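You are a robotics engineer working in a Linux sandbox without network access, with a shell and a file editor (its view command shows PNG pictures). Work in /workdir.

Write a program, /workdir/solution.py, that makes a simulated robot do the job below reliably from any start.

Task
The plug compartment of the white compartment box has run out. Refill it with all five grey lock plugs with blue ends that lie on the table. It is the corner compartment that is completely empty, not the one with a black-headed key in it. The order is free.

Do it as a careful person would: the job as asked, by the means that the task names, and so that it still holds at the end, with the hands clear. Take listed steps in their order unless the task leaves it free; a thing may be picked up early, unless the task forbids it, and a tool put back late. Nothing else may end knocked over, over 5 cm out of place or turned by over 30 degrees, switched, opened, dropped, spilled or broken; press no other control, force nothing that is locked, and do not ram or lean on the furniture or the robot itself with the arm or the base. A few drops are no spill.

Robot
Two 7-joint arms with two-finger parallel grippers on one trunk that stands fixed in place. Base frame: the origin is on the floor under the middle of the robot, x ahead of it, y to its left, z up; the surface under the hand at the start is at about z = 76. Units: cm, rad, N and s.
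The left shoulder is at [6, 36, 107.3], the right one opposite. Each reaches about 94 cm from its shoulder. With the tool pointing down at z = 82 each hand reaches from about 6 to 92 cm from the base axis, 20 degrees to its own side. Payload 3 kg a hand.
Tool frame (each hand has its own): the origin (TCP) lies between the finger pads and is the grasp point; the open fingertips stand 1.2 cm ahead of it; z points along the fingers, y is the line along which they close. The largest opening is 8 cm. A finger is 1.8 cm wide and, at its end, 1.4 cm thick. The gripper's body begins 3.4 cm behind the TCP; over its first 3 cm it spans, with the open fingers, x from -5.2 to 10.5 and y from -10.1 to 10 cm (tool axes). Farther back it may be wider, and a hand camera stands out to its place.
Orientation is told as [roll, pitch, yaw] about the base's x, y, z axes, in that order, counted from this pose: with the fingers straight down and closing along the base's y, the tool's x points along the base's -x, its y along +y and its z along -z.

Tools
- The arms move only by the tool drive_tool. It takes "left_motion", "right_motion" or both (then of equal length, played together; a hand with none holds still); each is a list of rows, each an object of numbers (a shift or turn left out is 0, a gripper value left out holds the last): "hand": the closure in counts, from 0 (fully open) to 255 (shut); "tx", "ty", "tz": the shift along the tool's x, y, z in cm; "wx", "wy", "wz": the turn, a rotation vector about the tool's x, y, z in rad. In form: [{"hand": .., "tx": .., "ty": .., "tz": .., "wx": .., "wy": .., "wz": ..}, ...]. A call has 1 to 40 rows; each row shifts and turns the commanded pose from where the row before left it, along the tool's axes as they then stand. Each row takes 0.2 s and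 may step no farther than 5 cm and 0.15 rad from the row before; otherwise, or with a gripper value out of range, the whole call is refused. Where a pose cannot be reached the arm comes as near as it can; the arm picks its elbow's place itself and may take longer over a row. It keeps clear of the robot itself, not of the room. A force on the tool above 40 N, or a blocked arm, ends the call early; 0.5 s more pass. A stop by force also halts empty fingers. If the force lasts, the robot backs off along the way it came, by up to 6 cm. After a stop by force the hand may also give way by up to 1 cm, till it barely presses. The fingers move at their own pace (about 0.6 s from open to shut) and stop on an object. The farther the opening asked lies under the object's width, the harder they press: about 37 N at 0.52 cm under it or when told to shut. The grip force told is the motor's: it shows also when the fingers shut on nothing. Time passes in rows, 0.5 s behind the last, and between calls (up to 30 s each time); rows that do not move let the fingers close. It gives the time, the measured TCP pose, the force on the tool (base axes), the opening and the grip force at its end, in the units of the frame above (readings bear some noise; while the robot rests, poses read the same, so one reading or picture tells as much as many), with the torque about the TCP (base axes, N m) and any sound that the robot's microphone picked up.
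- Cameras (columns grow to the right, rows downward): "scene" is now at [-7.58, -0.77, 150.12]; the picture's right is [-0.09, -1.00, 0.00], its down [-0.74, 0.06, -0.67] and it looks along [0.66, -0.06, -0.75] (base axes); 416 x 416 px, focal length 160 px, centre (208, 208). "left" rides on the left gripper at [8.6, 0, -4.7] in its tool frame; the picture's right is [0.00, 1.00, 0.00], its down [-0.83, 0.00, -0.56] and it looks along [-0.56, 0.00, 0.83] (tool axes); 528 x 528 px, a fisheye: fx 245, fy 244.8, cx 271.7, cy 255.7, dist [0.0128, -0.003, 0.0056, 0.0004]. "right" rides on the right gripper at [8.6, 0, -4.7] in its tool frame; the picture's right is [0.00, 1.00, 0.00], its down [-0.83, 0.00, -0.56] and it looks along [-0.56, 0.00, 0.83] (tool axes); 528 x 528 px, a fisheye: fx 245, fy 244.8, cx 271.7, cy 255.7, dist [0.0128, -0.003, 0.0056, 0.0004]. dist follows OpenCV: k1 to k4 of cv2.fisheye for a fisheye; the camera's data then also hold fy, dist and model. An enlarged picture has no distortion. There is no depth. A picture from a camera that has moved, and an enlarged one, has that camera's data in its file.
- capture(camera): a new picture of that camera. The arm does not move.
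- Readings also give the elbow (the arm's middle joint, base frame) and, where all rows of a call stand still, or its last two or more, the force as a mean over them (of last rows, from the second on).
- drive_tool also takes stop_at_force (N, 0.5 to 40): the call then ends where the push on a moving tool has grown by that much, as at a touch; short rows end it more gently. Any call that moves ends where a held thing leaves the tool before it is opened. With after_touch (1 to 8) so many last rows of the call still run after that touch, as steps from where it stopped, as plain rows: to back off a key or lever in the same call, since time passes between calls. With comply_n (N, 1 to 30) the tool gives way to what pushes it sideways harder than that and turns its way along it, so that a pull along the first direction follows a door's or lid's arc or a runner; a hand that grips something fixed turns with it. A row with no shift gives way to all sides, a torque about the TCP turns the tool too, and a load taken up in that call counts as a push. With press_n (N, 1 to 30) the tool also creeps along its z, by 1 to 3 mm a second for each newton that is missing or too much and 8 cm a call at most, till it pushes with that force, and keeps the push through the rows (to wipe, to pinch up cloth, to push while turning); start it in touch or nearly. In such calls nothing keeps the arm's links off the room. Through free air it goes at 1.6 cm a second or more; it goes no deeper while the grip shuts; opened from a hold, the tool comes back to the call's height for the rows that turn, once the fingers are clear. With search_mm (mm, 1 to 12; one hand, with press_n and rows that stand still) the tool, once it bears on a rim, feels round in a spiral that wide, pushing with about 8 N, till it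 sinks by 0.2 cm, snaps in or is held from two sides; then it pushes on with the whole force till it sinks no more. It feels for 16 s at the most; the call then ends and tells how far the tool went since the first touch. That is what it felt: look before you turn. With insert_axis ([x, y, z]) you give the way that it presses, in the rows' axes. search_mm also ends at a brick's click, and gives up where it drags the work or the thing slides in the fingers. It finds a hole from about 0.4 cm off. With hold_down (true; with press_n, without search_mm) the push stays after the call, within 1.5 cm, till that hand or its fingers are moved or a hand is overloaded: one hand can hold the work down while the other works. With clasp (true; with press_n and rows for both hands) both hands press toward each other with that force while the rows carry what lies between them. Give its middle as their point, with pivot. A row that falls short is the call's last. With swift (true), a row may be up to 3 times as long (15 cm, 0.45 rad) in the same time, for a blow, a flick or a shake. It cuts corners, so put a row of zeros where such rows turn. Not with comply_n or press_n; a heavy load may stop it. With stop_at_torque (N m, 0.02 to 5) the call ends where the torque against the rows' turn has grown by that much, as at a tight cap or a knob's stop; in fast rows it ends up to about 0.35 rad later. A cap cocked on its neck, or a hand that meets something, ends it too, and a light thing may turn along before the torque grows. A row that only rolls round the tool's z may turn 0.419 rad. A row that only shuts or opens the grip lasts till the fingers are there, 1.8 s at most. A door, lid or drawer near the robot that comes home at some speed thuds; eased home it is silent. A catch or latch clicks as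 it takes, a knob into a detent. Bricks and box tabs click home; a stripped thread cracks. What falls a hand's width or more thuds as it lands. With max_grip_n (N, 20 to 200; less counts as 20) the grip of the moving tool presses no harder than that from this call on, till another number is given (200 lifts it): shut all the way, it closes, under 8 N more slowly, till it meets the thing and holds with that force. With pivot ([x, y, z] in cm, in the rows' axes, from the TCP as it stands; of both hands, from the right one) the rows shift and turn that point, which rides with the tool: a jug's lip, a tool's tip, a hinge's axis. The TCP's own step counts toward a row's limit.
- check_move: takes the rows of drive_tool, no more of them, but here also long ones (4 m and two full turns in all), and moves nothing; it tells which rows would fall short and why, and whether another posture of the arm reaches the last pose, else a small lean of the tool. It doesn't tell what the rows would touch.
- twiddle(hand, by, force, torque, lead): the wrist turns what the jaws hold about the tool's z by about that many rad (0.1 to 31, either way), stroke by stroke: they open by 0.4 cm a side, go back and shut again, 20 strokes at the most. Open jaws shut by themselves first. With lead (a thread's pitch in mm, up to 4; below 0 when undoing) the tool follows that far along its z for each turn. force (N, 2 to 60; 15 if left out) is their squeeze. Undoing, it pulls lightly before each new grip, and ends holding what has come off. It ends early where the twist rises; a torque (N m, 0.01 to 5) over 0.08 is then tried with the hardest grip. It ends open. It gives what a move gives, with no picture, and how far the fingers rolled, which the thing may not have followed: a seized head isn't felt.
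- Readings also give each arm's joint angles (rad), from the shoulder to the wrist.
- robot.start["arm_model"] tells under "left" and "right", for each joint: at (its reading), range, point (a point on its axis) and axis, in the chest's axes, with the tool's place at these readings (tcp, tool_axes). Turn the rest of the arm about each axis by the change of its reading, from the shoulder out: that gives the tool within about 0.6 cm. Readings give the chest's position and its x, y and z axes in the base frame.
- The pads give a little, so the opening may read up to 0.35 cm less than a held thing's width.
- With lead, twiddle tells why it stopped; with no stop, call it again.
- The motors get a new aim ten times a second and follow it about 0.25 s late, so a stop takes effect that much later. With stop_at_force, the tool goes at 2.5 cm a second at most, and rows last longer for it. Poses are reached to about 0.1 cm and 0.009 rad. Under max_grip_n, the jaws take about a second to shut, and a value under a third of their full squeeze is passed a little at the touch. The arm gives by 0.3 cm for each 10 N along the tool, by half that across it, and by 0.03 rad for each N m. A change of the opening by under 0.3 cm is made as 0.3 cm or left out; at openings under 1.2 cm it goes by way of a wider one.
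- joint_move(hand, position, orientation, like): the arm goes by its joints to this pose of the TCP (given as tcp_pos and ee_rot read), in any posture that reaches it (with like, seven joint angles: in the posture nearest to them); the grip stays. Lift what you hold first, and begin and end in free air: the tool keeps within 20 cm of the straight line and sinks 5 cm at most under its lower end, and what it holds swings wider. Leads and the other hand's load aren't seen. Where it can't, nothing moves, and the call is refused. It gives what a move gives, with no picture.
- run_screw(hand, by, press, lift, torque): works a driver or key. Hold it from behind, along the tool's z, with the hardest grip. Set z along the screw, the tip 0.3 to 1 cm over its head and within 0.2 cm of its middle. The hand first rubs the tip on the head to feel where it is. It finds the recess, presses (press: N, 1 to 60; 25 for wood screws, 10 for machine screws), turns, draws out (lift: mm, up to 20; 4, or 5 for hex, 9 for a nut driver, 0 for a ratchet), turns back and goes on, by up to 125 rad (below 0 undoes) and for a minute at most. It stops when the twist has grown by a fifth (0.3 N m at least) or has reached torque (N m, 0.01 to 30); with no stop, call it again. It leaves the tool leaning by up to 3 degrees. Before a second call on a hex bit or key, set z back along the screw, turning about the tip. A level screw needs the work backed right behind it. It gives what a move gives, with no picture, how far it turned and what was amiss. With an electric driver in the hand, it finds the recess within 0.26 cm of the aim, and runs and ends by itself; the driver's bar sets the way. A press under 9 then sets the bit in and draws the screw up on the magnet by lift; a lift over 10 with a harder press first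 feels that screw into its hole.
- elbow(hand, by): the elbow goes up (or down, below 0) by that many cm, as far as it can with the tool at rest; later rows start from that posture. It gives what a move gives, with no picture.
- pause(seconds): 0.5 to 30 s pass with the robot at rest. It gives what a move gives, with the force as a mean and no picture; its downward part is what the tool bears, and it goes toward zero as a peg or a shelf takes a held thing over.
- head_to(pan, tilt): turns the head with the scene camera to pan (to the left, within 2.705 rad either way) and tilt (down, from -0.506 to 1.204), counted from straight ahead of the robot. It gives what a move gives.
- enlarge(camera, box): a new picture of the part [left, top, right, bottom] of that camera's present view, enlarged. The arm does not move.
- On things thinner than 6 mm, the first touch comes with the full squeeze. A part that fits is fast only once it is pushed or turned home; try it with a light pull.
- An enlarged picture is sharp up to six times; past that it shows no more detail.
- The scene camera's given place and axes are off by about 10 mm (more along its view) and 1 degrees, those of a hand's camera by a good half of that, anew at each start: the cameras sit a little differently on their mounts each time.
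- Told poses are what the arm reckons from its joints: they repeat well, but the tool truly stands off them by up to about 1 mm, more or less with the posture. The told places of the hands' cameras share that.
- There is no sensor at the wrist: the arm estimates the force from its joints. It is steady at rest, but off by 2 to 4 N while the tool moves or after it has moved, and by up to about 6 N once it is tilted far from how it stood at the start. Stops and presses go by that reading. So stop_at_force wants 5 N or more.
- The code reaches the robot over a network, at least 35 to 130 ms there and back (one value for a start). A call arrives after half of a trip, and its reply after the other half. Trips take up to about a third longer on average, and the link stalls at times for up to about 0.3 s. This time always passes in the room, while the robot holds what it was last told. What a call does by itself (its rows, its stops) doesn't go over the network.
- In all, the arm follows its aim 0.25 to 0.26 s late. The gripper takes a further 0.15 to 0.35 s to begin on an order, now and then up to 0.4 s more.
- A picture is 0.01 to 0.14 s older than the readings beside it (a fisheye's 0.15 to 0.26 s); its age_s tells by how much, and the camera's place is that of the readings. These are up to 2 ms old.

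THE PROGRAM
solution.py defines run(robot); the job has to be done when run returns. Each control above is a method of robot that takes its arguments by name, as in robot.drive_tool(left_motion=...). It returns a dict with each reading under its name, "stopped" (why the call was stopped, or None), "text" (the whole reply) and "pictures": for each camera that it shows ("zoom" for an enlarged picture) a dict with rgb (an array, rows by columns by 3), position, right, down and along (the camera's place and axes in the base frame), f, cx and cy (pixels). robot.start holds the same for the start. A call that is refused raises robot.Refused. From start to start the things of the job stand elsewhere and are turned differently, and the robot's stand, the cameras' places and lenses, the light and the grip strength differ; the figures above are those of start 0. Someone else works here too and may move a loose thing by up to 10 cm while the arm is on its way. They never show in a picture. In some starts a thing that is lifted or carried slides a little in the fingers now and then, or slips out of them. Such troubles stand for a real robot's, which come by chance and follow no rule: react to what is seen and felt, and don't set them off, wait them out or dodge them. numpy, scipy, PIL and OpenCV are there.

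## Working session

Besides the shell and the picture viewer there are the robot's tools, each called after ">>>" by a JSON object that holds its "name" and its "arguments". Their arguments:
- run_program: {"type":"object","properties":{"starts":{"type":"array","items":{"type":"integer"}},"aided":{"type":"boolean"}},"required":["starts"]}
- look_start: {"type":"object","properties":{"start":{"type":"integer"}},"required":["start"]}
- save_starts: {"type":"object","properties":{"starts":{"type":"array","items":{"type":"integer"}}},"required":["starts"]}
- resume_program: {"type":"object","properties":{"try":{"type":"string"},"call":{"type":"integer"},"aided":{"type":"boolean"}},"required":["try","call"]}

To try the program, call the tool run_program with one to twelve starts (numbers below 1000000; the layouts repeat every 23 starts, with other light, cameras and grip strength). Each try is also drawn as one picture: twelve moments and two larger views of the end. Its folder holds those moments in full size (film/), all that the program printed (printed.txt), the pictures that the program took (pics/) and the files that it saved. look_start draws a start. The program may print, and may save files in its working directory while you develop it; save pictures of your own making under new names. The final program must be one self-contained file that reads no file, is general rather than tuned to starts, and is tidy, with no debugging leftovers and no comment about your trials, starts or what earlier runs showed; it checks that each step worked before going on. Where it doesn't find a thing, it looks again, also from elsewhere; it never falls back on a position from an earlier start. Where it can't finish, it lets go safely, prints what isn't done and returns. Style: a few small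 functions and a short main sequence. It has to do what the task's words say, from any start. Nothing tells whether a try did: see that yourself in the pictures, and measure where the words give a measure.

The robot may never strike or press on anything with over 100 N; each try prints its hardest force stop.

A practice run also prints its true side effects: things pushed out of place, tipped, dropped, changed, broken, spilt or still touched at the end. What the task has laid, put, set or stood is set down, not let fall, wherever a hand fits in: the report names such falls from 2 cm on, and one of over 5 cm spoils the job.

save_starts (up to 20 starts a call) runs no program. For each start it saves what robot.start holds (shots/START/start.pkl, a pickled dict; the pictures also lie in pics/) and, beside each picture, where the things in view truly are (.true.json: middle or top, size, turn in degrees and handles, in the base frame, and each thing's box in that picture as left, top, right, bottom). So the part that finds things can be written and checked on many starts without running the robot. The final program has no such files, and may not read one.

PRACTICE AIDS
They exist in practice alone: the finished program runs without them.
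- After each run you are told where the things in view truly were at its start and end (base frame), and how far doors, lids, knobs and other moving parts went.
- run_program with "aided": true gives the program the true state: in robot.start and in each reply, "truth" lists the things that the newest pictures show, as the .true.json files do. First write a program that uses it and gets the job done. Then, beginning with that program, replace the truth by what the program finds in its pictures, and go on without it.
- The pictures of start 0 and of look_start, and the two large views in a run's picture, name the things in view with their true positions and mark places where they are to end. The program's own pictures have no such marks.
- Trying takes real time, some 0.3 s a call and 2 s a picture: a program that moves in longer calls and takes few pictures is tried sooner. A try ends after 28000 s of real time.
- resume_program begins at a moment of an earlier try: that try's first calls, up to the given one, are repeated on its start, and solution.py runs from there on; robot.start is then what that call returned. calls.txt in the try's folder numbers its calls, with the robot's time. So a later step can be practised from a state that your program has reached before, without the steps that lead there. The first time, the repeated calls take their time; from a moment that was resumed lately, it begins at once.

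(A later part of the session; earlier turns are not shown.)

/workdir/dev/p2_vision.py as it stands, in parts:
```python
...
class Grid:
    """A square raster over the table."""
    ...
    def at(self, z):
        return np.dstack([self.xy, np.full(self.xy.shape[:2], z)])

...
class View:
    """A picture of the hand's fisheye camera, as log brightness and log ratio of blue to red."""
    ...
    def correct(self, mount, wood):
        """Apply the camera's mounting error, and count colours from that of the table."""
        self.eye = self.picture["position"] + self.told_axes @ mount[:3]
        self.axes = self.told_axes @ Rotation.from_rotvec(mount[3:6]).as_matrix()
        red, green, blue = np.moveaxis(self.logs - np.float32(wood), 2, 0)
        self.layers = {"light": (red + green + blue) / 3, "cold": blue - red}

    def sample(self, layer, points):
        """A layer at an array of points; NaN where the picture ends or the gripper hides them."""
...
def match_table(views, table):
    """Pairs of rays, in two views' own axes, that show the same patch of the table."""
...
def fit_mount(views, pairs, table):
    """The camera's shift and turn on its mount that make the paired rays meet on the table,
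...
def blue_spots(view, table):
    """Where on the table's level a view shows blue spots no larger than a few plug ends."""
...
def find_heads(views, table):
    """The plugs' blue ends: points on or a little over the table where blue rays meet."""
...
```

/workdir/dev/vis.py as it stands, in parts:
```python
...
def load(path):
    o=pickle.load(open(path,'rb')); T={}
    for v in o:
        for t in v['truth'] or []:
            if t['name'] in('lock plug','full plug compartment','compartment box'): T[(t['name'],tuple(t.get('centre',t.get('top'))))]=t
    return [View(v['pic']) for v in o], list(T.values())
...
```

>>> {"name": "run_program", "arguments": {"starts": [47,25,27,29,30,31]}}

```text
start 47: the program ran to its end; ended at 435 s after 210 calls; force stops 0; side effects: none; picture: runs/009_start47/film.png
truly, at the start (base frame, cm): lock plug middle [91.4, 24.1, 76.7], turned -179.0 degrees; full plug compartment top [86.5, 4.8, 76.3], turned 91.0 degrees; lock plug middle [63.5, 6.8, 76.7], turned 62.0 degrees; lock plug middle [56.6, 25.3, 76.7], turned 15.0 degrees; lock plug middle [65.1, -9.2, 76.7], turned -27.0 degrees; lock plug middle [53.3, -5.9, 76.7], turned -133.0 degrees; second key middle [56.8, 30.4, 76.4], turned to 5.3 degrees (shut -150.0, open 150.0); second key middle [61.7, 29.3, 77.3], turned to 52.3 degrees (shut -150.0, open 150.0); key ring middle [62.7, 31.5, 77.6], turned to 30.6 degrees (shut -150.0, open 150.0); second key middle [60.9, 32.8, 77.2], turned to -37.2 degrees (shut -150.0, open 150.0); key ring middle [58.0, 32.5, 76.4], turned to 30.3 degrees (shut -150.0, open 150.0); key pair middle [65.4, 29.3, 78.2], turned -49.0 degrees; second key middle [60.4, 31.4, 76.3], turned to -49.4 degrees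 (shut -150.0, open 150.0); key pair middle [62.7, 26.1, 76.3], turned -62.0 degrees; key pair middle [60.7, 34.6, 76.5], turned 28.0 degrees; key middle [61.9, 23.4, 76.3], turned 117.0 degrees
truly, at the end (base frame, cm): lock plug middle [85.8, 3.1, 77.0], turned 158.0 degrees; full plug compartment top [86.5, 4.8, 76.3], turned 91.0 degrees; lock plug middle [88.9, 4.9, 77.0], turned -179.0 degrees; lock plug middle [84.8, 4.3, 77.9], turned 173.0 degrees; lock plug middle [86.4, 6.8, 77.0], turned 7.0 degrees; lock plug middle [84.1, 5.2, 77.0], turned -178.0 degrees; compartment box middle [82.1, -4.3, 78.4], turned 91.0 degrees; high-window wafer middle [92.1, 8.2, 76.3], turned 89.0 degrees; high-window wafer middle [91.9, 9.1, 76.2], turned -75.0 degrees; high-window wafer middle [92.7, 7.4, 76.1], turned 1.0 degrees; high-window wafer middle [93.2, 8.1, 76.4], turned -32.0 degrees; high-window wafer middle [93.3, 9.3, 76.5], turned -92.0 degrees; high-window wafer middle [92.8, 9.7, 76.2], turned -52.0 degrees; high-window wafer middle [94.0, 6.6, 76.3], turned -119.0 degrees; high-window wafer middle [93.9, 7.4, 76.3], turned -135.0 degrees; high-window wafer middle [93.9, 8.0, 76.3], turned 127.0 degrees
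truly, parts that move: second key turns from -150 (shut) to 150 (open) degrees: 5.3 at the start, 5.3 to 5.3 on the way, 5.3 at the end; second key turns from -150 (shut) to 150 (open) degrees: 52.3 at the start, 52.3 to 52.3 on the way, 52.3 at the end; key ring turns from -150 (shut) to 150 (open) degrees: 30.6 at the start, 30.6 to 30.6 on the way, 30.6 at the end; second key turns from -150 (shut) to 150 (open) degrees: -37.2 at the start, -37.2 to -37.2 on the way, -37.2 at the end; key ring turns from -150 (shut) to 150 (open) degrees: 30.3 at the start, 30.3 to 30.3 on the way, 30.3 at the end; second key turns from -150 (shut) to 150 (open) degrees: -49.4 at the start, -49.4 to -49.4 on the way, -49.4 at the end; second key turns from -150 (shut) to 150 (open) degrees: -3.5 at the start, -3.5 to 51.1 on the way, 51.1 at the end; second key turns from -150 (shut) to 150 (open) degrees: -2.8 at the start, -2.8 to -2.8 on the way, -2.8 at the end
S 74/106 [ 0.1   0.26 -0.12] tab 76.07 box0.68 full [0.75 0.86 0.13 0.82] cell [86.49  4.93] heads [92.9 24.1 77. ] [63.9 -8.5 76.8] [62.9  5.6 76.8] [54.3 -4.8 76.9] [55.2 25.  76.9]
P 104/150 [91.39 24.17 76.74] 1 q [77.68 -3.12  0.01 -0.42] 2.7 c0.5 hov0.9/1.3 e0.11 w 1.14 
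  D [-0.48 -1.01] [78.78 -3.64 -0.2  -0.37] c0.8 d0.8 rim0.73 left-0.05 True
P 160/235 [65.1  -9.15 76.74] 152 q [77.72 -3.63 -0.    0.  ] 2.7 c0.2 hov0.5/1.0 e0.13 w 1.14 
  D [-1.02  0.98] [78.97 -2.86  0.12 -0.4 ] c2.1 d1.0 rim0.73 left0.11 True
P 217/320 [63.48  6.82 76.74] 241 q [77.67 -2.07  0.   -0.  ] 2.7 c0.1 hov0.5/1.3 e0.08 w 1.1 
  D [1.5  0.03] [79.25  0.02  0.01 -0.56] c2.4 d1.4 rim0.30 left-0.02 True
P 280/416 [53.28 -5.84 76.74] 47 q [77.42 -2.32  0.   -0.  ] 2.7 c0.0 hov0.9/1.3 e0.05 w 1.14 
  D [-2.5  -0.06] [78.35 -3.12  0.01 -0.28] c2.8 d0.7 rim0.64 left0.49 True
P 338/498 [56.62 25.35 76.74] 194 q [77.42 -3.16 -0.    0.  ] 2.7 c0.5 hov0.4/0.8 e0.04 w 1.18 
  D [-2.5  -0.05] [78.35  0.02  0.01 -0.28] c3.4 d0.8 rim0.37 left1.19 True
S 435/632 [ 0.1   0.26 -0.12] tab 76.07 box0.67 full [0.75 0.86 0.13 0.82] cell [86.49  4.96] heads
5 of 5 plugs are laid in the compartment; 0 seen outside it.

start 25: the program ran to its end; ended at 456 s after 219 calls; force stops 0; side effects: none; picture: runs/009_start25/film.png
truly, at the start (base frame, cm): lock plug middle [74.3, 20.2, 76.7], turned 163.0 degrees; full plug compartment top [81.5, 4.8, 76.3], turned 91.0 degrees; lock plug middle [57.5, 9.4, 76.7], turned 120.0 degrees; lock plug middle [53.7, 0.8, 76.7], turned -126.0 degrees; lock plug middle [57.8, -7.5, 76.7], turned -150.0 degrees; lock plug middle [50.9, -6.4, 76.7], turned 45.0 degrees; key middle [56.9, 23.3, 76.3], turned 117.0 degrees; second key middle [56.7, 29.2, 77.3], turned to 52.3 degrees (shut -150.0, open 150.0); second key middle [51.8, 30.4, 76.4], turned to 5.3 degrees (shut -150.0, open 150.0); key pair middle [57.7, 26.1, 76.3], turned -62.0 degrees; key pair middle [60.4, 29.3, 78.2], turned -49.0 degrees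; key ring middle [57.7, 31.5, 77.6], turned to 30.6 degrees (shut -150.0, open 150.0); key middle [61.0, 24.4, 77.0], turned 156.0 degrees; second key middle [55.9, 32.8, 77.2], turned to -37.2 degrees (shut -150.0, open 150.0); key ring middle [53.0, 32.5, 76.4], turned to 30.3 degrees (shut -150.0, open 150.0); second key middle [55.5, 31.4, 76.3], turned to -49.4 degrees (shut -150.0, open 150.0)
truly, at the end (base frame, cm): lock plug middle [81.3, 6.1, 77.0], turned -80.0 degrees; full plug compartment top [81.5, 4.8, 76.3], turned 91.0 degrees; lock plug middle [81.2, 2.2, 77.0], turned 92.0 degrees; lock plug middle [83.9, 5.6, 77.0], turned 159.0 degrees; lock plug middle [83.6, 3.0, 77.0], turned 149.0 degrees; lock plug middle [79.3, 4.8, 77.0], turned 1.0 degrees; compartment box middle [77.1, -4.3, 78.4], turned 91.0 degrees; high-window wafer middle [80.9, -12.5, 76.4], turned 17.0 degrees; centre-window wafer middle [78.4, -13.1, 76.4], turned -45.0 degrees; raised-window wafer middle [79.6, -13.4, 76.4], turned 53.0 degrees; key middle [63.2, 7.5, 76.3], turned -102.0 degrees; key middle [84.8, -13.0, 76.6], turned 90.0 degrees; key pair middle [75.5, 23.3, 76.4], turned -4.0 degrees; key ring middle [72.2, 24.4, 76.4], turned to -39.6 degrees (shut -150.0, open 150.0); second key middle [76.4, 27.9, 76.9], turned to 51.1 degrees (shut -150.0, open 150.0); key middle [75.4, 27.6, 76.3], turned -173.0 degrees
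truly, parts that move: second key turns from -150 (shut) to 150 (open) degrees: 52.3 at the start, 52.3 to 52.3 on the way, 52.3 at the end; second key turns from -150 (shut) to 150 (open) degrees: 5.3 at the start, 5.3 to 5.3 on the way, 5.3 at the end; key ring turns from -150 (shut) to 150 (open) degrees: 30.6 at the start, 30.6 to 30.6 on the way, 30.6 at the end; second key turns from -150 (shut) to 150 (open) degrees: -37.2 at the start, -37.2 to -37.2 on the way, -37.2 at the end; key ring turns from -150 (shut) to 150 (open) degrees: 30.3 at the start, 30.3 to 30.3 on the way, 30.3 at the end; second key turns from -150 (shut) to 150 (open) degrees: -49.4 at the start, -49.4 to -49.4 on the way, -49.4 at the end; key ring turns from -150 (shut) to 150 (open) degrees: -37.9 at the start, -40.8 to 30.6 on the way, -39.6 at the end; second key turns from -150 (shut) to 150 (open) degrees: -3.5 at the start, -3.5 to -3.5 on the way, -3.5 at the end
S 72/104 [0.04 0.27 0.09] tab 76.08 box0.70 full [0.81 1.11 0.17 1.02] cell [81.59  4.72] heads [75.7 19.7 76.9] [59.  -6.9 76.8] [49.9 -7.6 77. ] [58.3  8.1 76.9] [54.6  1.9 77. ]
P 101/148 [74.36 20.12 76.75] 343 q [77.43 -3.7  -0.    0.  ] 2.7 c0.6 hov0.9/1.1 e0.03 w 1.39 
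  D [-0.55  2.49] [77.99 -1.55 -0.14 -0.  ] c-0.3 d0.4 rim0.47 left-0.02 True
P 162/238 [57.81 -7.55 76.75] 31 q [77.43 -2.61  0.   -0.  ] 2.7 c0.0 hov0.9/1.3 e0.08 w 1.16 
  D [ 2.02 -0.96] [78.58 -3.65 -0.13 -0.24] c0.5 d0.9 rim0.53 left0.04 True
P 219/317 [50.93 -6.41 76.75] 225 q [77.43 -2.36  0.   -0.  ] 2.7 c0.0 hov0.6/1.3 e0.06 w 1.16 
  D [-2.5  -0.05] [77.68 -3.12  0.   -0.  ] c0.8 d-0.1 rim0.45 left0.10 True
P 277/398 [57.55  9.36 76.75] 301 q [77.43 -1.04  0.    0.  ] 2.7 c0.0 hov0.7/1.3 e0.07 w 1.16 
  D [-0.47 -2.01] [78.79 -1.55 -0.42 -0.01] c1.4 d1.1 rim0.19 left0.08 True
P 337/470 [53.7   0.75 76.75] 54 q [77.43 -2.2   0.   -0.  ] 2.7 c0.0 hov0.9/1.3 e0.09 w 1.16 
  D [-2.5  -0.05] [77.68 -3.12  0.   -0.  ] c1.7 d-0.1 rim0.34 left1.50 False
  D [2.   0.03] [78.36 -3.39 -0.07 -0.27] c2.3 d0.7 rim0.34 left0.70 True
S 456/649 [0.04 0.27 0.09] tab 76.08 box0.67 full [0.81 1.11 0.17 1.02] cell [81.59  4.74] heads
5 of 5 plugs are laid in the compartment; 0 seen outside it.

start 27: the program ran to its end; ended at 447 s after 209 calls; force stops 0; side effects: none; picture: runs/009_start27/film.png
truly, at the start (base frame, cm): lock plug middle [76.4, 18.6, 76.7], turned 99.0 degrees; full plug compartment top [81.5, 4.8, 76.3], turned 91.0 degrees; lock plug middle [57.3, 3.6, 76.7], turned -20.0 degrees; lock plug middle [52.4, -1.8, 76.7], turned -79.0 degrees; lock plug middle [47.3, -2.3, 76.7], turned 156.0 degrees; lock plug middle [60.1, -5.0, 76.7], turned 161.0 degrees; second key middle [56.7, 29.3, 77.3], turned to 52.3 degrees (shut -150.0, open 150.0); second key middle [51.8, 30.4, 76.4], turned to 5.3 degrees (shut -150.0, open 150.0); second key middle [55.9, 32.8, 77.2], turned to -37.2 degrees (shut -150.0, open 150.0);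 key pair middle [60.4, 29.3, 78.2], turned -49.0 degrees; second key middle [55.4, 31.4, 76.3], turned to -49.4 degrees (shut -150.0, open 150.0); key pair middle [55.7, 34.6, 76.5], turned 28.0 degrees; key pair middle [57.7, 26.1, 76.3], turned -62.0 degrees; key pair middle [62.4, 31.4, 79.4], turned 172.0 degrees; key middle [58.9, 29.5, 77.5], turned -149.0 degrees; key pair middle [57.5, 32.3, 76.6], turned -151.0 degrees
truly, at the end (base frame, cm): lock plug middle [80.8, 6.9, 77.0], turned 97.0 degrees; full plug compartment top [81.5, 4.8, 76.3], turned 91.0 degrees; lock plug middle [78.8, 4.7, 77.0], turned 3.0 degrees; lock plug middle [82.9, 6.5, 77.0], turned -74.0 degrees; lock plug middle [78.9, 1.2, 77.0], turned 179.0 degrees; lock plug middle [82.7, 2.3, 77.0], turned -74.0 degrees; compartment box middle [77.1, -4.3, 78.4], turned 91.0 degrees; high-window wafer middle [80.9, -12.5, 76.4], turned 17.0 degrees; raised-window wafer middle [79.6, -13.4, 76.4], turned 53.0 degrees; key middle [63.2, 7.5, 76.3], turned -102.0 degrees; key middle [84.8, -13.0, 76.6], turned 90.0 degrees; key pair middle [75.5, 23.4, 76.4], turned -4.0 degrees; key ring middle [72.2, 24.4, 76.4], turned to -39.6 degrees (shut -150.0, open 150.0); second key middle [76.4, 28.0, 76.9], turned to 51.1 degrees (shut -150.0, open 150.0); key middle [75.4, 27.6, 76.3], turned -173.0 degrees; second key middle [70.2, 25.5, 76.3], turned to 32.5 degrees (shut -150.0, open 150.0)
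truly, parts that move: second key turns from -150 (shut) to 150 (open) degrees: 52.3 at the start, 52.3 to 52.3 on the way, 52.3 at the end; second key turns from -150 (shut) to 150 (open) degrees: 5.3 at the start, 5.3 to 5.3 on the way, 5.3 at the end; second key turns from -150 (shut) to 150 (open) degrees: -37.2 at the start, -37.2 to -37.2 on the way, -37.2 at the end; second key turns from -150 (shut) to 150 (open) degrees: -49.4 at the start, -49.4 to -49.4 on the way, -49.4 at the end; second key turns from -150 (shut) to 150 (open) degrees: -3.5 at the start, -3.5 to -3.5 on the way, -3.5 at the end; second key turns from -150 (shut) to 150 (open) degrees: 3.8 at the start, 3.8 to 3.8 on the way, 3.8 at the end; second key turns from -150 (shut) to 150 (open) degrees: -14 at the start, -14 to -14 on the way, -14 at the end; second key turns from -150 (shut) to 150 (open) degrees: 39.9 at the start, 39.9 to 39.9 on the way, 39.9 at the end
S 73/101 [ 0.36  0.03 -0.59] tab 76.01 box0.67 full [0.78 1.03 0.13 0.96] cell [81.49  4.67] heads [76.6 16.9 76.9] [61.5 -5.5 76.9] [55.9  4.  76.8] [52.1 -0.6 76.8] [48.6 -3.  76.8]
P 100/138 [76.34 18.37 76.68] 280 q [77.52 -1.4   0.21  0.04] 2.7 c0.2 hov0.8/1.2 e0.06 w 1.15 
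  D [-0.55  2.49] [78.23 -1.55 -0.14 -0.  ] c-0.2 d0.5 rim0.46 left-0.09 True
P 164/241 [60.05 -5.11 76.68] 341 q [77.36 -3.47 -0.    0.  ] 2.7 c0.0 hov0.9/0.9 e0.07 w 1.15 
  D [ 1.04 -1.98] [78.5  -1.29 -0.34 -0.1 ] c0.5 d0.9 rim0.36 left0.05 True
P 232/332 [57.23  3.47 76.68] 158 q [77.36 -3.52 -0.    0.  ] 2.7 c0.0 hov0.5/0.9 e0.08 w 1.15 
  D [-2.5  -0.05] [77.61 -3.12  0.   -0.  ] c1.1 d-0.1 rim0.45 left0.08 True
P 290/410 [52.3  -1.93 76.68] 100 q [77.36 -1.39  0.    0.  ] 2.7 c0.0 hov1.0/1.4 e0.07 w 1.15 
  D [0.96 2.02] [78.43 -1.29 -0.04 -0.12] c1.3 d0.8 rim0.49 left0.63 True
P 355/494 [47.24 -2.38 76.68] 336 q [77.36 -3.55 -0.    0.  ] 2.7 c0.0 hov0.9/0.7 e0.05 w 1.15 
  D [-2.5  -0.05] [77.61 -3.12  0.   -0.  ] c2.0 d-0.1 rim0.39 left1.36 True
S 446/623 [ 0.36  0.03 -0.59] tab 76.01 box0.67 full [0.78 1.03 0.13 0.96] cell [81.49  4.68] heads
5 of 5 plugs are laid in the compartment; 0 seen outside it.

start 29: the program ran to its end; ended at 438 s after 209 calls; force stops 0; side effects: none; picture: runs/009_start29/film.png
truly, at the start (base frame, cm): lock plug middle [91.3, 28.0, 76.7], turned 113.0 degrees; full plug compartment top [81.5, 9.8, 76.3], turned 91.0 degrees; lock plug middle [73.0, 24.3, 76.7], turned -70.0 degrees; lock plug middle [43.9, 26.0, 76.7], turned -37.0 degrees; lock plug middle [63.2, 4.7, 76.7], turned 178.0 degrees; lock plug middle [50.1, -2.5, 76.7], turned 128.0 degrees; key pair middle [62.4, 36.4, 79.4], turned 172.0 degrees; key pair middle [60.4, 34.3, 78.2], turned -49.0 degrees; key ring middle [57.7, 36.5, 77.6], turned to 30.6 degrees (shut -150.0, open 150.0); second key middle [56.6, 34.3, 77.3], turned to 52.3 degrees (shut -150.0, open 150.0); second key middle [55.9, 37.8, 77.2], turned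 to -37.2 degrees (shut -150.0, open 150.0); second key middle [64.6, 38.7, 78.7], turned to 37.5 degrees (shut -150.0, open 150.0); key middle [58.9, 34.5, 77.5], turned -149.0 degrees; second key middle [67.5, 37.6, 79.4], turned to 47.5 degrees (shut -150.0, open 150.0); key pair middle [62.5, 35.9, 77.6], turned 106.0 degrees; key pair middle [66.5, 37.0, 78.9], turned -111.0 degrees
truly, at the end (base frame, cm): lock plug middle [81.8, 11.6, 77.0], turned -172.0 degrees; full plug compartment top [81.6, 9.8, 76.3], turned 91.0 degrees; lock plug middle [81.3, 7.5, 77.0], turned -74.0 degrees; lock plug middle [81.2, 11.8, 78.2], turned 92.0 degrees; lock plug middle [84.1, 9.7, 77.0], turned 166.0 degrees; lock plug middle [79.0, 9.8, 77.0], turned -179.0 degrees; compartment box middle [77.2, 0.7, 78.4], turned 91.0 degrees; high-window wafer middle [80.9, -7.5, 76.4], turned 17.0 degrees; raised-window wafer middle [79.6, -8.4, 76.4], turned 53.0 degrees; key middle [63.2, 12.5, 76.3], turned -102.0 degrees; key middle [84.8, -8.0, 76.6], turned 90.0 degrees; key pair middle [75.5, 28.4, 76.4], turned -4.0 degrees; key ring middle [72.2, 29.4, 76.4], turned to -39.6 degrees (shut -150.0, open 150.0); second key middle [76.4, 33.0, 76.9], turned to 51.1 degrees (shut -150.0, open 150.0); key middle [75.4, 32.6, 76.3], turned -173.0 degrees; second key middle [70.2, 30.5, 76.3], turned to 32.5 degrees (shut -150.0, open 150.0)
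truly, parts that move: key ring turns from -150 (shut) to 150 (open) degrees: 30.6 at the start, -40.8 to 30.6 on the way, -39.6 at the end; second key turns from -150 (shut) to 150 (open) degrees: 52.3 at the start, 52.3 to 52.3 on the way, 52.3 at the end; second key turns from -150 (shut) to 150 (open) degrees: -37.2 at the start, -37.2 to -37.2 on the way, -37.2 at the end; second key turns from -150 (shut) to 150 (open) degrees: 37.5 at the start, 37.5 to 37.5 on the way, 37.5 at the end; second key turns from -150 (shut) to 150 (open) degrees: 47.5 at the start, 47.5 to 47.5 on the way, 47.5 at the end; second key turns from -150 (shut) to 150 (open) degrees: -3.5 at the start, -3.5 to -3.5 on the way, -3.5 at the end; second key turns from -150 (shut) to 150 (open) degrees: -14 at the start, -14 to -14 on the way, -14 at the end; second key turns from -150 (shut) to 150 (open) degrees: 3.8 at the start, 3.8 to 3.8 on the way, 3.8 at the end
S 71/101 [ 0.25  0.42 -0.62] tab 76.06 box0.71 full [0.8  1.04 0.13 0.95] cell [81.65  9.83] heads [91.9 26.6 77. ] [72.5 25.6 76.9] [64.8  4.6 77.1] [51.1 -3.6 77. ] [42.8 26.9 76.9]
P 100/138 [91.34 27.95 76.73] 293 q [77.65 -2.92  0.08 -0.36] 4.7 c3.0 hov0.9/1.0 e0.15 w 3.26 
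  D [-0.05  2.5 ] [78.76 -1.55  0.    0.  ] c0.1 d0.7 rim0.53 left0.02 True
P 158/243 [73.07 24.32 76.73] 110 q [77.41 -1.22  0.    0.  ] 2.7 c0.0 hov1.0/1.5 e0.08 w 1.13 
  D [-0.46 -2.01] [77.81 -1.29 -0.07 -0.02] c-0.5 d0.1 rim0.61 left0.24 True
P 219/330 [63.27  4.71 76.73] -2 q [77.41 -3.18 -0.    0.  ] 2.7 c0.0 hov0.9/1.3 e0.10 w 1.13 
  D [2.5  0.05] [78.34 -3.38 -0.14 -0.11] c0.1 d0.6 rim0.59 left0.09 True
P 279/414 [50.18 -2.48 76.73] 309 q [77.41 -0.89  0.    0.  ] 2.7 c0.0 hov0.6/1.4 e0.08 w 1.15 
  D [-2.5  -0.05] [77.66  0.02  0.    0.  ] c0.9 d-0.0 rim0.53 left0.61 True
P 343/503 [43.91 26.01 76.73] 142 q [77.41 -3.8  -0.    0.  ] 2.7 c0.0 hov0.7/1.5 e0.12 w 1.13 
  D [-0.54  1.99] [77.66 -1.55  0.    0.  ] c1.9 d-0.0 rim0.52 left1.40 True
S 438/639 [ 0.25  0.42 -0.62] tab 76.06 box0.68 full [0.8  1.04 0.13 0.95] cell [81.69  9.88] heads
5 of 5 plugs are laid in the compartment; 0 seen outside it.

start 30: the program ran to its end; ended at 484 s after 243 calls; force stops 0; side effects: none; picture: runs/009_start30/film.png
truly, at the start (base frame, cm): lock plug middle [89.5, 14.7, 76.7], turned 56.0 degrees; full plug compartment top [81.5, -0.2, 76.3], turned 91.0 degrees; lock plug middle [91.9, 23.4, 76.7], turned 155.0 degrees; lock plug middle [68.8, 14.4, 76.7], turned 9.0 degrees; lock plug middle [49.4, -14.2, 76.7], turned 35.0 degrees; lock plug middle [46.6, -0.6, 76.7], turned 63.0 degrees; second key middle [51.8, 25.4, 76.4], turned to 5.3 degrees (shut -150.0, open 150.0); key ring middle [53.0, 27.5, 76.4], turned to 30.3 degrees (shut -150.0, open 150.0); second key middle [55.9, 27.8, 77.2], turned to -37.2 degrees (shut -150.0, open 150.0); key pair middle [55.7, 29.6, 76.5], turned 28.0 degrees; key ring middle [57.7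, 26.5, 77.6], turned to 30.6 degrees (shut -150.0, open 150.0); second key middle [56.7, 24.3, 77.3], turned to 52.3 degrees (shut -150.0, open 150.0); second key middle [55.4, 26.4, 76.3], turned to -49.4 degrees (shut -150.0, open 150.0); key pair middle [60.4, 24.3, 78.2], turned -49.0 degrees; key middle [57.1, 34.2, 76.3], turned 24.0 degrees; key pair middle [57.5, 27.3, 76.6], turned -151.0 degrees
truly, at the end (base frame, cm): lock plug middle [83.7, 0.8, 77.0], turned 14.0 degrees; full plug compartment top [81.5, -0.2, 76.3], turned 91.0 degrees; lock plug middle [81.5, -0.6, 77.0], turned 156.0 degrees; lock plug middle [82.6, 2.4, 77.0], turned 9.0 degrees; lock plug middle [79.2, -1.5, 77.0], turned 165.0 degrees; lock plug middle [79.5, 0.9, 77.0], turned 17.0 degrees; high-window wafer middle [87.1, 3.2, 76.3], turned 89.0 degrees; compartment box middle [77.2, -9.3, 78.4], turned 91.0 degrees; high-window wafer middle [86.9, 4.1, 76.2], turned -75.0 degrees; high-window wafer middle [87.8, 2.4, 76.1], turned 1.0 degrees; high-window wafer middle [88.2, 3.1, 76.4], turned -32.0 degrees; high-window wafer middle [88.3, 4.3, 76.5], turned -92.0 degrees; high-window wafer middle [89.0, 1.6, 76.3], turned -119.0 degrees; high-window wafer middle [88.9, 2.4, 76.3], turned -135.0 degrees; high-window wafer middle [88.2, 5.8, 76.3], turned -99.0 degrees; high-window wafer middle [89.1, 4.4, 76.3], turned -144.0 degrees
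truly, parts that move: second key turns from -150 (shut) to 150 (open) degrees: 5.3 at the start, 5.3 to 5.3 on the way, 5.3 at the end; key ring turns from -150 (shut) to 150 (open) degrees: 30.3 at the start, 30.3 to 30.3 on the way, 30.3 at the end; second key turns from -150 (shut) to 150 (open) degrees: -37.2 at the start, -37.2 to -37.2 on the way, -37.2 at the end; key ring turns from -150 (shut) to 150 (open) degrees: 30.6 at the start, 30.6 to 30.6 on the way, 30.6 at the end; second key turns from -150 (shut) to 150 (open) degrees: 52.3 at the start, 52.3 to 52.3 on the way, 52.3 at the end; second key turns from -150 (shut) to 150 (open) degrees: -49.4 at the start, -49.4 to -49.4 on the way, -49.4 at the end; key ring turns from -150 (shut) to 150 (open) degrees: -37.9 at the start, -40.8 to 30.6 on the way, -39.6 at the end; second key turns from -150 (shut) to 150 (open) degrees: -2.8 at the start, -2.8 to -2.8 on the way, -2.8 at the end
S 72/95 [ 0.67 -0.14 -0.69] tab 76.02 box0.69 full [0.7  1.14 0.13 1.  ] cell [81.56 -0.21] heads [93.3 22.7 77. ] [88.6 13.4 76.8] [67.4 14.1 76.7] [45.9 -2.  76.9]
P 102/130 [91.94 23.34 76.69] 336 q [77.63 -3.29 -0.06 -0.41] 2.7 c1.3 hov0.9/1.4 e0.10 w 1.16 
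  D [-0.99 -0.52] [78.3  -3.64 -0.1  -0.18] c0.1 d0.2 rim0.70 left-0.02 True
P 157/223 [89.56 14.57 76.69] 232 q [77.67 -2.76  0.22 -0.53] 3.2 c1.2 hov0.9/1.1 e0.08 w 1.16 
  D [2.48 1.05] [79.35 -3.12  0.01 -0.42] c0.8 d1.4 rim0.61 left0.08 True
P 211/312 [68.83 14.33 76.69] 188 q [77.5  -1.43  0.16  0.02] 4.7 c0.8 hov0.8/1.4 e0.04 w 3.27 
  D [0.44 2.51] [79.48 -1.55 -0.21 -0.11] c1.4 d1.7 rim0.45 left-0.02 True
P 270/502 [46.57 -0.56 76.69] 243 q [77.37 -2.05  0.   -0.  ] 2.7 c0.0 hov0.4/1.4 e0.06 w 1.16 
  D [-2.5  -0.06] [77.93 -3.12  0.   -0.14] c1.9 d0.3 rim0.41 left0.87 True
S 359/819 [ 0.67 -0.14 -0.69] tab 76.02 box0.67 full [0.7  1.14 0.13 1.  ] cell [81.54 -0.19] heads [ 48.2 -15.1  77. ]
P 386/898 [ 49.42 -14.18  76.69] 215 q [77.85 -2.53 -0.24  0.34] 2.7 c0.5 hov0.0/1.5 e0.12 w 1.16 
  D [-1.98 -1.04] [78.48 -0.24 -0.13 -0.11] c2.4 d0.4 rim0.27 left0.60 True
S 484/1056 [ 0.67 -0.14 -0.69] tab 76.02 box0.71 full [0.7  1.14 0.13 1.  ] cell [81.58 -0.19] heads
5 of 5 plugs are laid in the compartment; 0 seen outside it.

start 31: the program ran to its end; ended at 422 s after 207 calls; force stops 0; side effects: none; picture: runs/009_start31/film.png
truly, at the start (base frame, cm): lock plug middle [89.2, 21.5, 76.7], turned 23.0 degrees; full plug compartment top [81.5, 9.8, 76.3], turned 91.0 degrees; lock plug middle [59.6, 17.4, 76.7], turned 162.0 degrees; lock plug middle [51.9, 30.0, 76.7], turned -128.0 degrees; lock plug middle [58.5, 12.1, 76.7], turned 158.0 degrees; lock plug middle [51.5, 3.4, 76.7], turned -69.0 degrees; second key middle [51.8, 35.4, 76.4], turned to 5.3 degrees (shut -150.0, open 150.0); key ring middle [53.0, 37.5, 76.4], turned to 30.3 degrees (shut -150.0, open 150.0); second key middle [56.6, 34.3, 77.3], turned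 to 52.3 degrees (shut -150.0, open 150.0); second key middle [55.9, 37.8, 77.2], turned to -37.2 degrees (shut -150.0, open 150.0); key ring middle [57.7, 36.5, 77.6], turned to 30.6 degrees (shut -150.0, open 150.0); key pair middle [55.7, 39.6, 76.5], turned 28.0 degrees; second key middle [55.4, 36.4, 76.3], turned to -49.4 degrees (shut -150.0, open 150.0); key pair middle [60.4, 34.3, 78.2], turned -49.0 degrees; key pair middle [57.7, 31.1, 76.3], turned -62.0 degrees; key middle [58.9, 34.5, 77.5], turned -149.0 degrees
truly, at the end (base frame, cm): lock plug middle [83.6, 9.9, 77.0], turned 16.0 degrees; full plug compartment top [81.5, 9.8, 76.3], turned 91.0 degrees; lock plug middle [78.8, 9.9, 77.0], turned -174.0 degrees; lock plug middle [80.9, 11.7, 78.2], turned -103.0 degrees; lock plug middle [81.3, 12.1, 77.0], turned -105.0 degrees; lock plug middle [81.2, 7.6, 77.0], turned -89.0 degrees; compartment box middle [77.1, 0.7, 78.4], turned 91.0 degrees; high-window wafer middle [80.9, -7.5, 76.4], turned 17.0 degrees; raised-window wafer middle [79.6, -8.4, 76.4], turned 53.0 degrees; key middle [63.2, 12.5, 76.3], turned -102.0 degrees; key middle [84.8, -8.0, 76.6], turned 90.0 degrees; key pair middle [75.5, 28.4, 76.4], turned -4.0 degrees; key ring middle [72.2, 29.4, 76.4], turned to -39.6 degrees (shut -150.0, open 150.0); second key middle [76.4, 33.0, 76.9], turned to 51.1 degrees (shut -150.0, open 150.0); key middle [75.4, 32.6, 76.3], turned -173.0 degrees; second key middle [70.2, 30.5, 76.3], turned to 32.5 degrees (shut -150.0, open 150.0)
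truly, parts that move: second key turns from -150 (shut) to 150 (open) degrees: 5.3 at the start, 5.3 to 5.3 on the way, 5.3 at the end; key ring turns from -150 (shut) to 150 (open) degrees: 30.3 at the start, 30.3 to 30.3 on the way, 30.3 at the end; second key turns from -150 (shut) to 150 (open) degrees: 52.3 at the start, 52.3 to 52.3 on the way, 52.3 at the end; second key turns from -150 (shut) to 150 (open) degrees: -37.2 at the start, -37.2 to -37.2 on the way, -37.2 at the end; key ring turns from -150 (shut) to 150 (open) degrees: 30.6 at the start, 30.6 to 30.6 on the way, 30.6 at the end; second key turns from -150 (shut) to 150 (open) degrees: -49.4 at the start, -49.4 to -49.4 on the way, -49.4 at the end; key ring turns from -150 (shut) to 150 (open) degrees: -37.9 at the start, -40.8 to 30.3 on the way, -39.6 at the end; second key turns from -150 (shut) to 150 (open) degrees: -3.5 at the start, -3.5 to -3.5 on the way, -3.5 at the end
S 71/100 [-0.42  0.14  0.  ] tab 76.03 box0.71 full [0.87 1.14 0.11 1.1 ] cell [81.62  9.81] heads [87.9 20.9 76.8] [59.9 11.5 76.8] [61.  16.9 76.8] [51.1  4.8 76.9] [52.8 31.  76.6]
P 100/137 [89.21 21.52 76.7 ] 202 q [77.66 -2.5   0.28 -0.38] 2.7 c0.8 hov0.8/1.2 e0.05 w 1.15 
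  D [2.5  0.05] [78.25 -2.86  0.06 -0.2 ] c-0.3 d0.3 rim0.40 left-0.01 True
P 155/236 [58.53 12.08 76.7 ] 338 q [77.38 -3.53 -0.    0.  ] 2.7 c0.0 hov1.0/1.0 e0.09 w 1.15 
  D [-0.54  1.99] [77.63 -1.81  0.   -0.  ] c-0.5 d-0.1 rim0.59 left0.09 True
P 211/318 [59.62 17.37 76.7 ] 342 q [77.38 -3.46 -0.    0.  ] 2.7 c0.0 hov1.0/1.0 e0.05 w 1.15 
  D [-2.5  -0.06] [77.63 -3.12  0.   -0.  ] c0.2 d-0.1 rim0.33 left0.11 True
P 270/399 [51.55  3.36 76.7 ] 111 q [77.38 -1.2   0.    0.  ] 2.7 c0.0 hov1.0/1.5 e0.11 w 1.13 
  D [-0.46 -2.01] [77.94 -1.55 -0.14 -0.  ] c1.5 d0.3 rim0.56 left0.05 True
P 332/476 [51.88 29.97 76.7 ] 52 q [77.38 -1.97  0.   -0.  ] 2.7 c0.3 hov1.0/1.2 e0.10 w 1.15 
  D [-0.54  1.99] [77.63 -1.81  0.   -0.  ] c1.8 d-0.1 rim0.58 left1.49 True
S 422/598 [-0.42  0.14  0.  ] tab 76.03 box0.66 full [0.87 1.14 0.11 1.1 ] cell [81.62  9.81] heads
5 of 5 plugs are laid in the compartment; 0 seen outside it.
```

```bash
cd /workdir/dev; cat > t6.py <<'E'
from offline import *
import json,sys
def plugs(layout):
    T={}
    for f in glob.glob(f'../shots/{layout}/pics/*.true.json'):
        for t in json.load(open(f)):
            if t['name']=='lock plug': T[tuple(np.round(t['centre']))]=t
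    return list(T.values())
def survey_views(path):
    o=pickle.load(open(path,'rb'))[:13]
    Sv=[View(v['pic'],v['rd']['left_gripper_width']) for v in o]
    f=path+'.mount.npy'
    if not os.path.exists(f): np.save(f,fit_mount(Sv,match_table(Sv,76.0),76.0)[0])
    wood=np.median([v.logs[60:300,120:420] for v in Sv],axis=(0,1,2))
    for v in Sv: v.correct(np.load(f),wood)
    return Sv
if __name__=='__main__':
  for d in sys.argv[1:]:
    st=int(d.split('start')[1]); Sv=survey_views(d+'/log.pkl'); H=find_heads(Sv,76.0); print(st,len(H))
    for t in plugs(st%23):
        c=np.array(t['centre']); g=Grid(c,2.5,0.1)
        pk=[np.nanmax(np.r_[v.sample('cold',g.at(76.8)).ravel(),-1]) for v in Sv]
        n=sum(any(np.linalg.norm(s[:2]-c[:2])<2.3 for s in blue_spots(v,76.0)) for v in Sv)
        if n<=4 or not any(np.linalg.norm(h[:2]-c[:2])<2.3 for h in H): print('  ',c[:2],n,any(np.linalg.norm(h[:2]-c[:2])<2.3 for h in H),np.array([p for p in pk if p>0.3]))
E
python3 t6.py ../runs/009_start*
```

```text
25 5Traceback (most recent call last):
  File "/workdir/dev/t6.py", line 20, in <module>
    for t in plugs(st%23):
             ~~~~~^^^^^^^
  File "/workdir/dev/t6.py", line 7, in plugs
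    if t['name']=='lock plug': T[tuple(np.round(t['centre']))]=t
       ~^^^^^^^^
TypeError: string indices must be integers, not 'str'
```

```bash
cd /workdir/dev; sed -i "s/for t in json.load(open(f)):/for t in json.load(open(f))['things']:/" t6.py; python3 -c "
import json;print(json.load(open('../shots/2/pics/000_scene.true.json')).keys())"; python3 t6.py ../runs/009_start*
```

```text
dict_keys(['time_s', 'things'])
25 5
   [50.9 -6.4] 3 True [0.83 1.84 0.34 0.58 1.05 0.5  0.93]
27 5
29 5
   [43.9 26. ] 2 True [1.66 1.16 0.77 0.35 0.59 0.71]
   [50.1 -2.5] 4 True [0.79 1.28 0.43 1.58 1.88 0.7  0.92]
30 4
   [91.9 23.4] 4 True [0.49 0.78 0.98 0.68 1.02 0.98 1.45]
   [ 49.4 -14.2] 1 False [0.73 1.24 0.55 0.81 0.48 0.7 ]
   [46.6 -0.6] 4 True [0.88 1.63 0.65 0.96 0.47 0.95]
31 5
47 5
   [91.4 24.1] 4 True [0.51 0.72 1.03 0.8  1.1  0.98 1.1 ]
```

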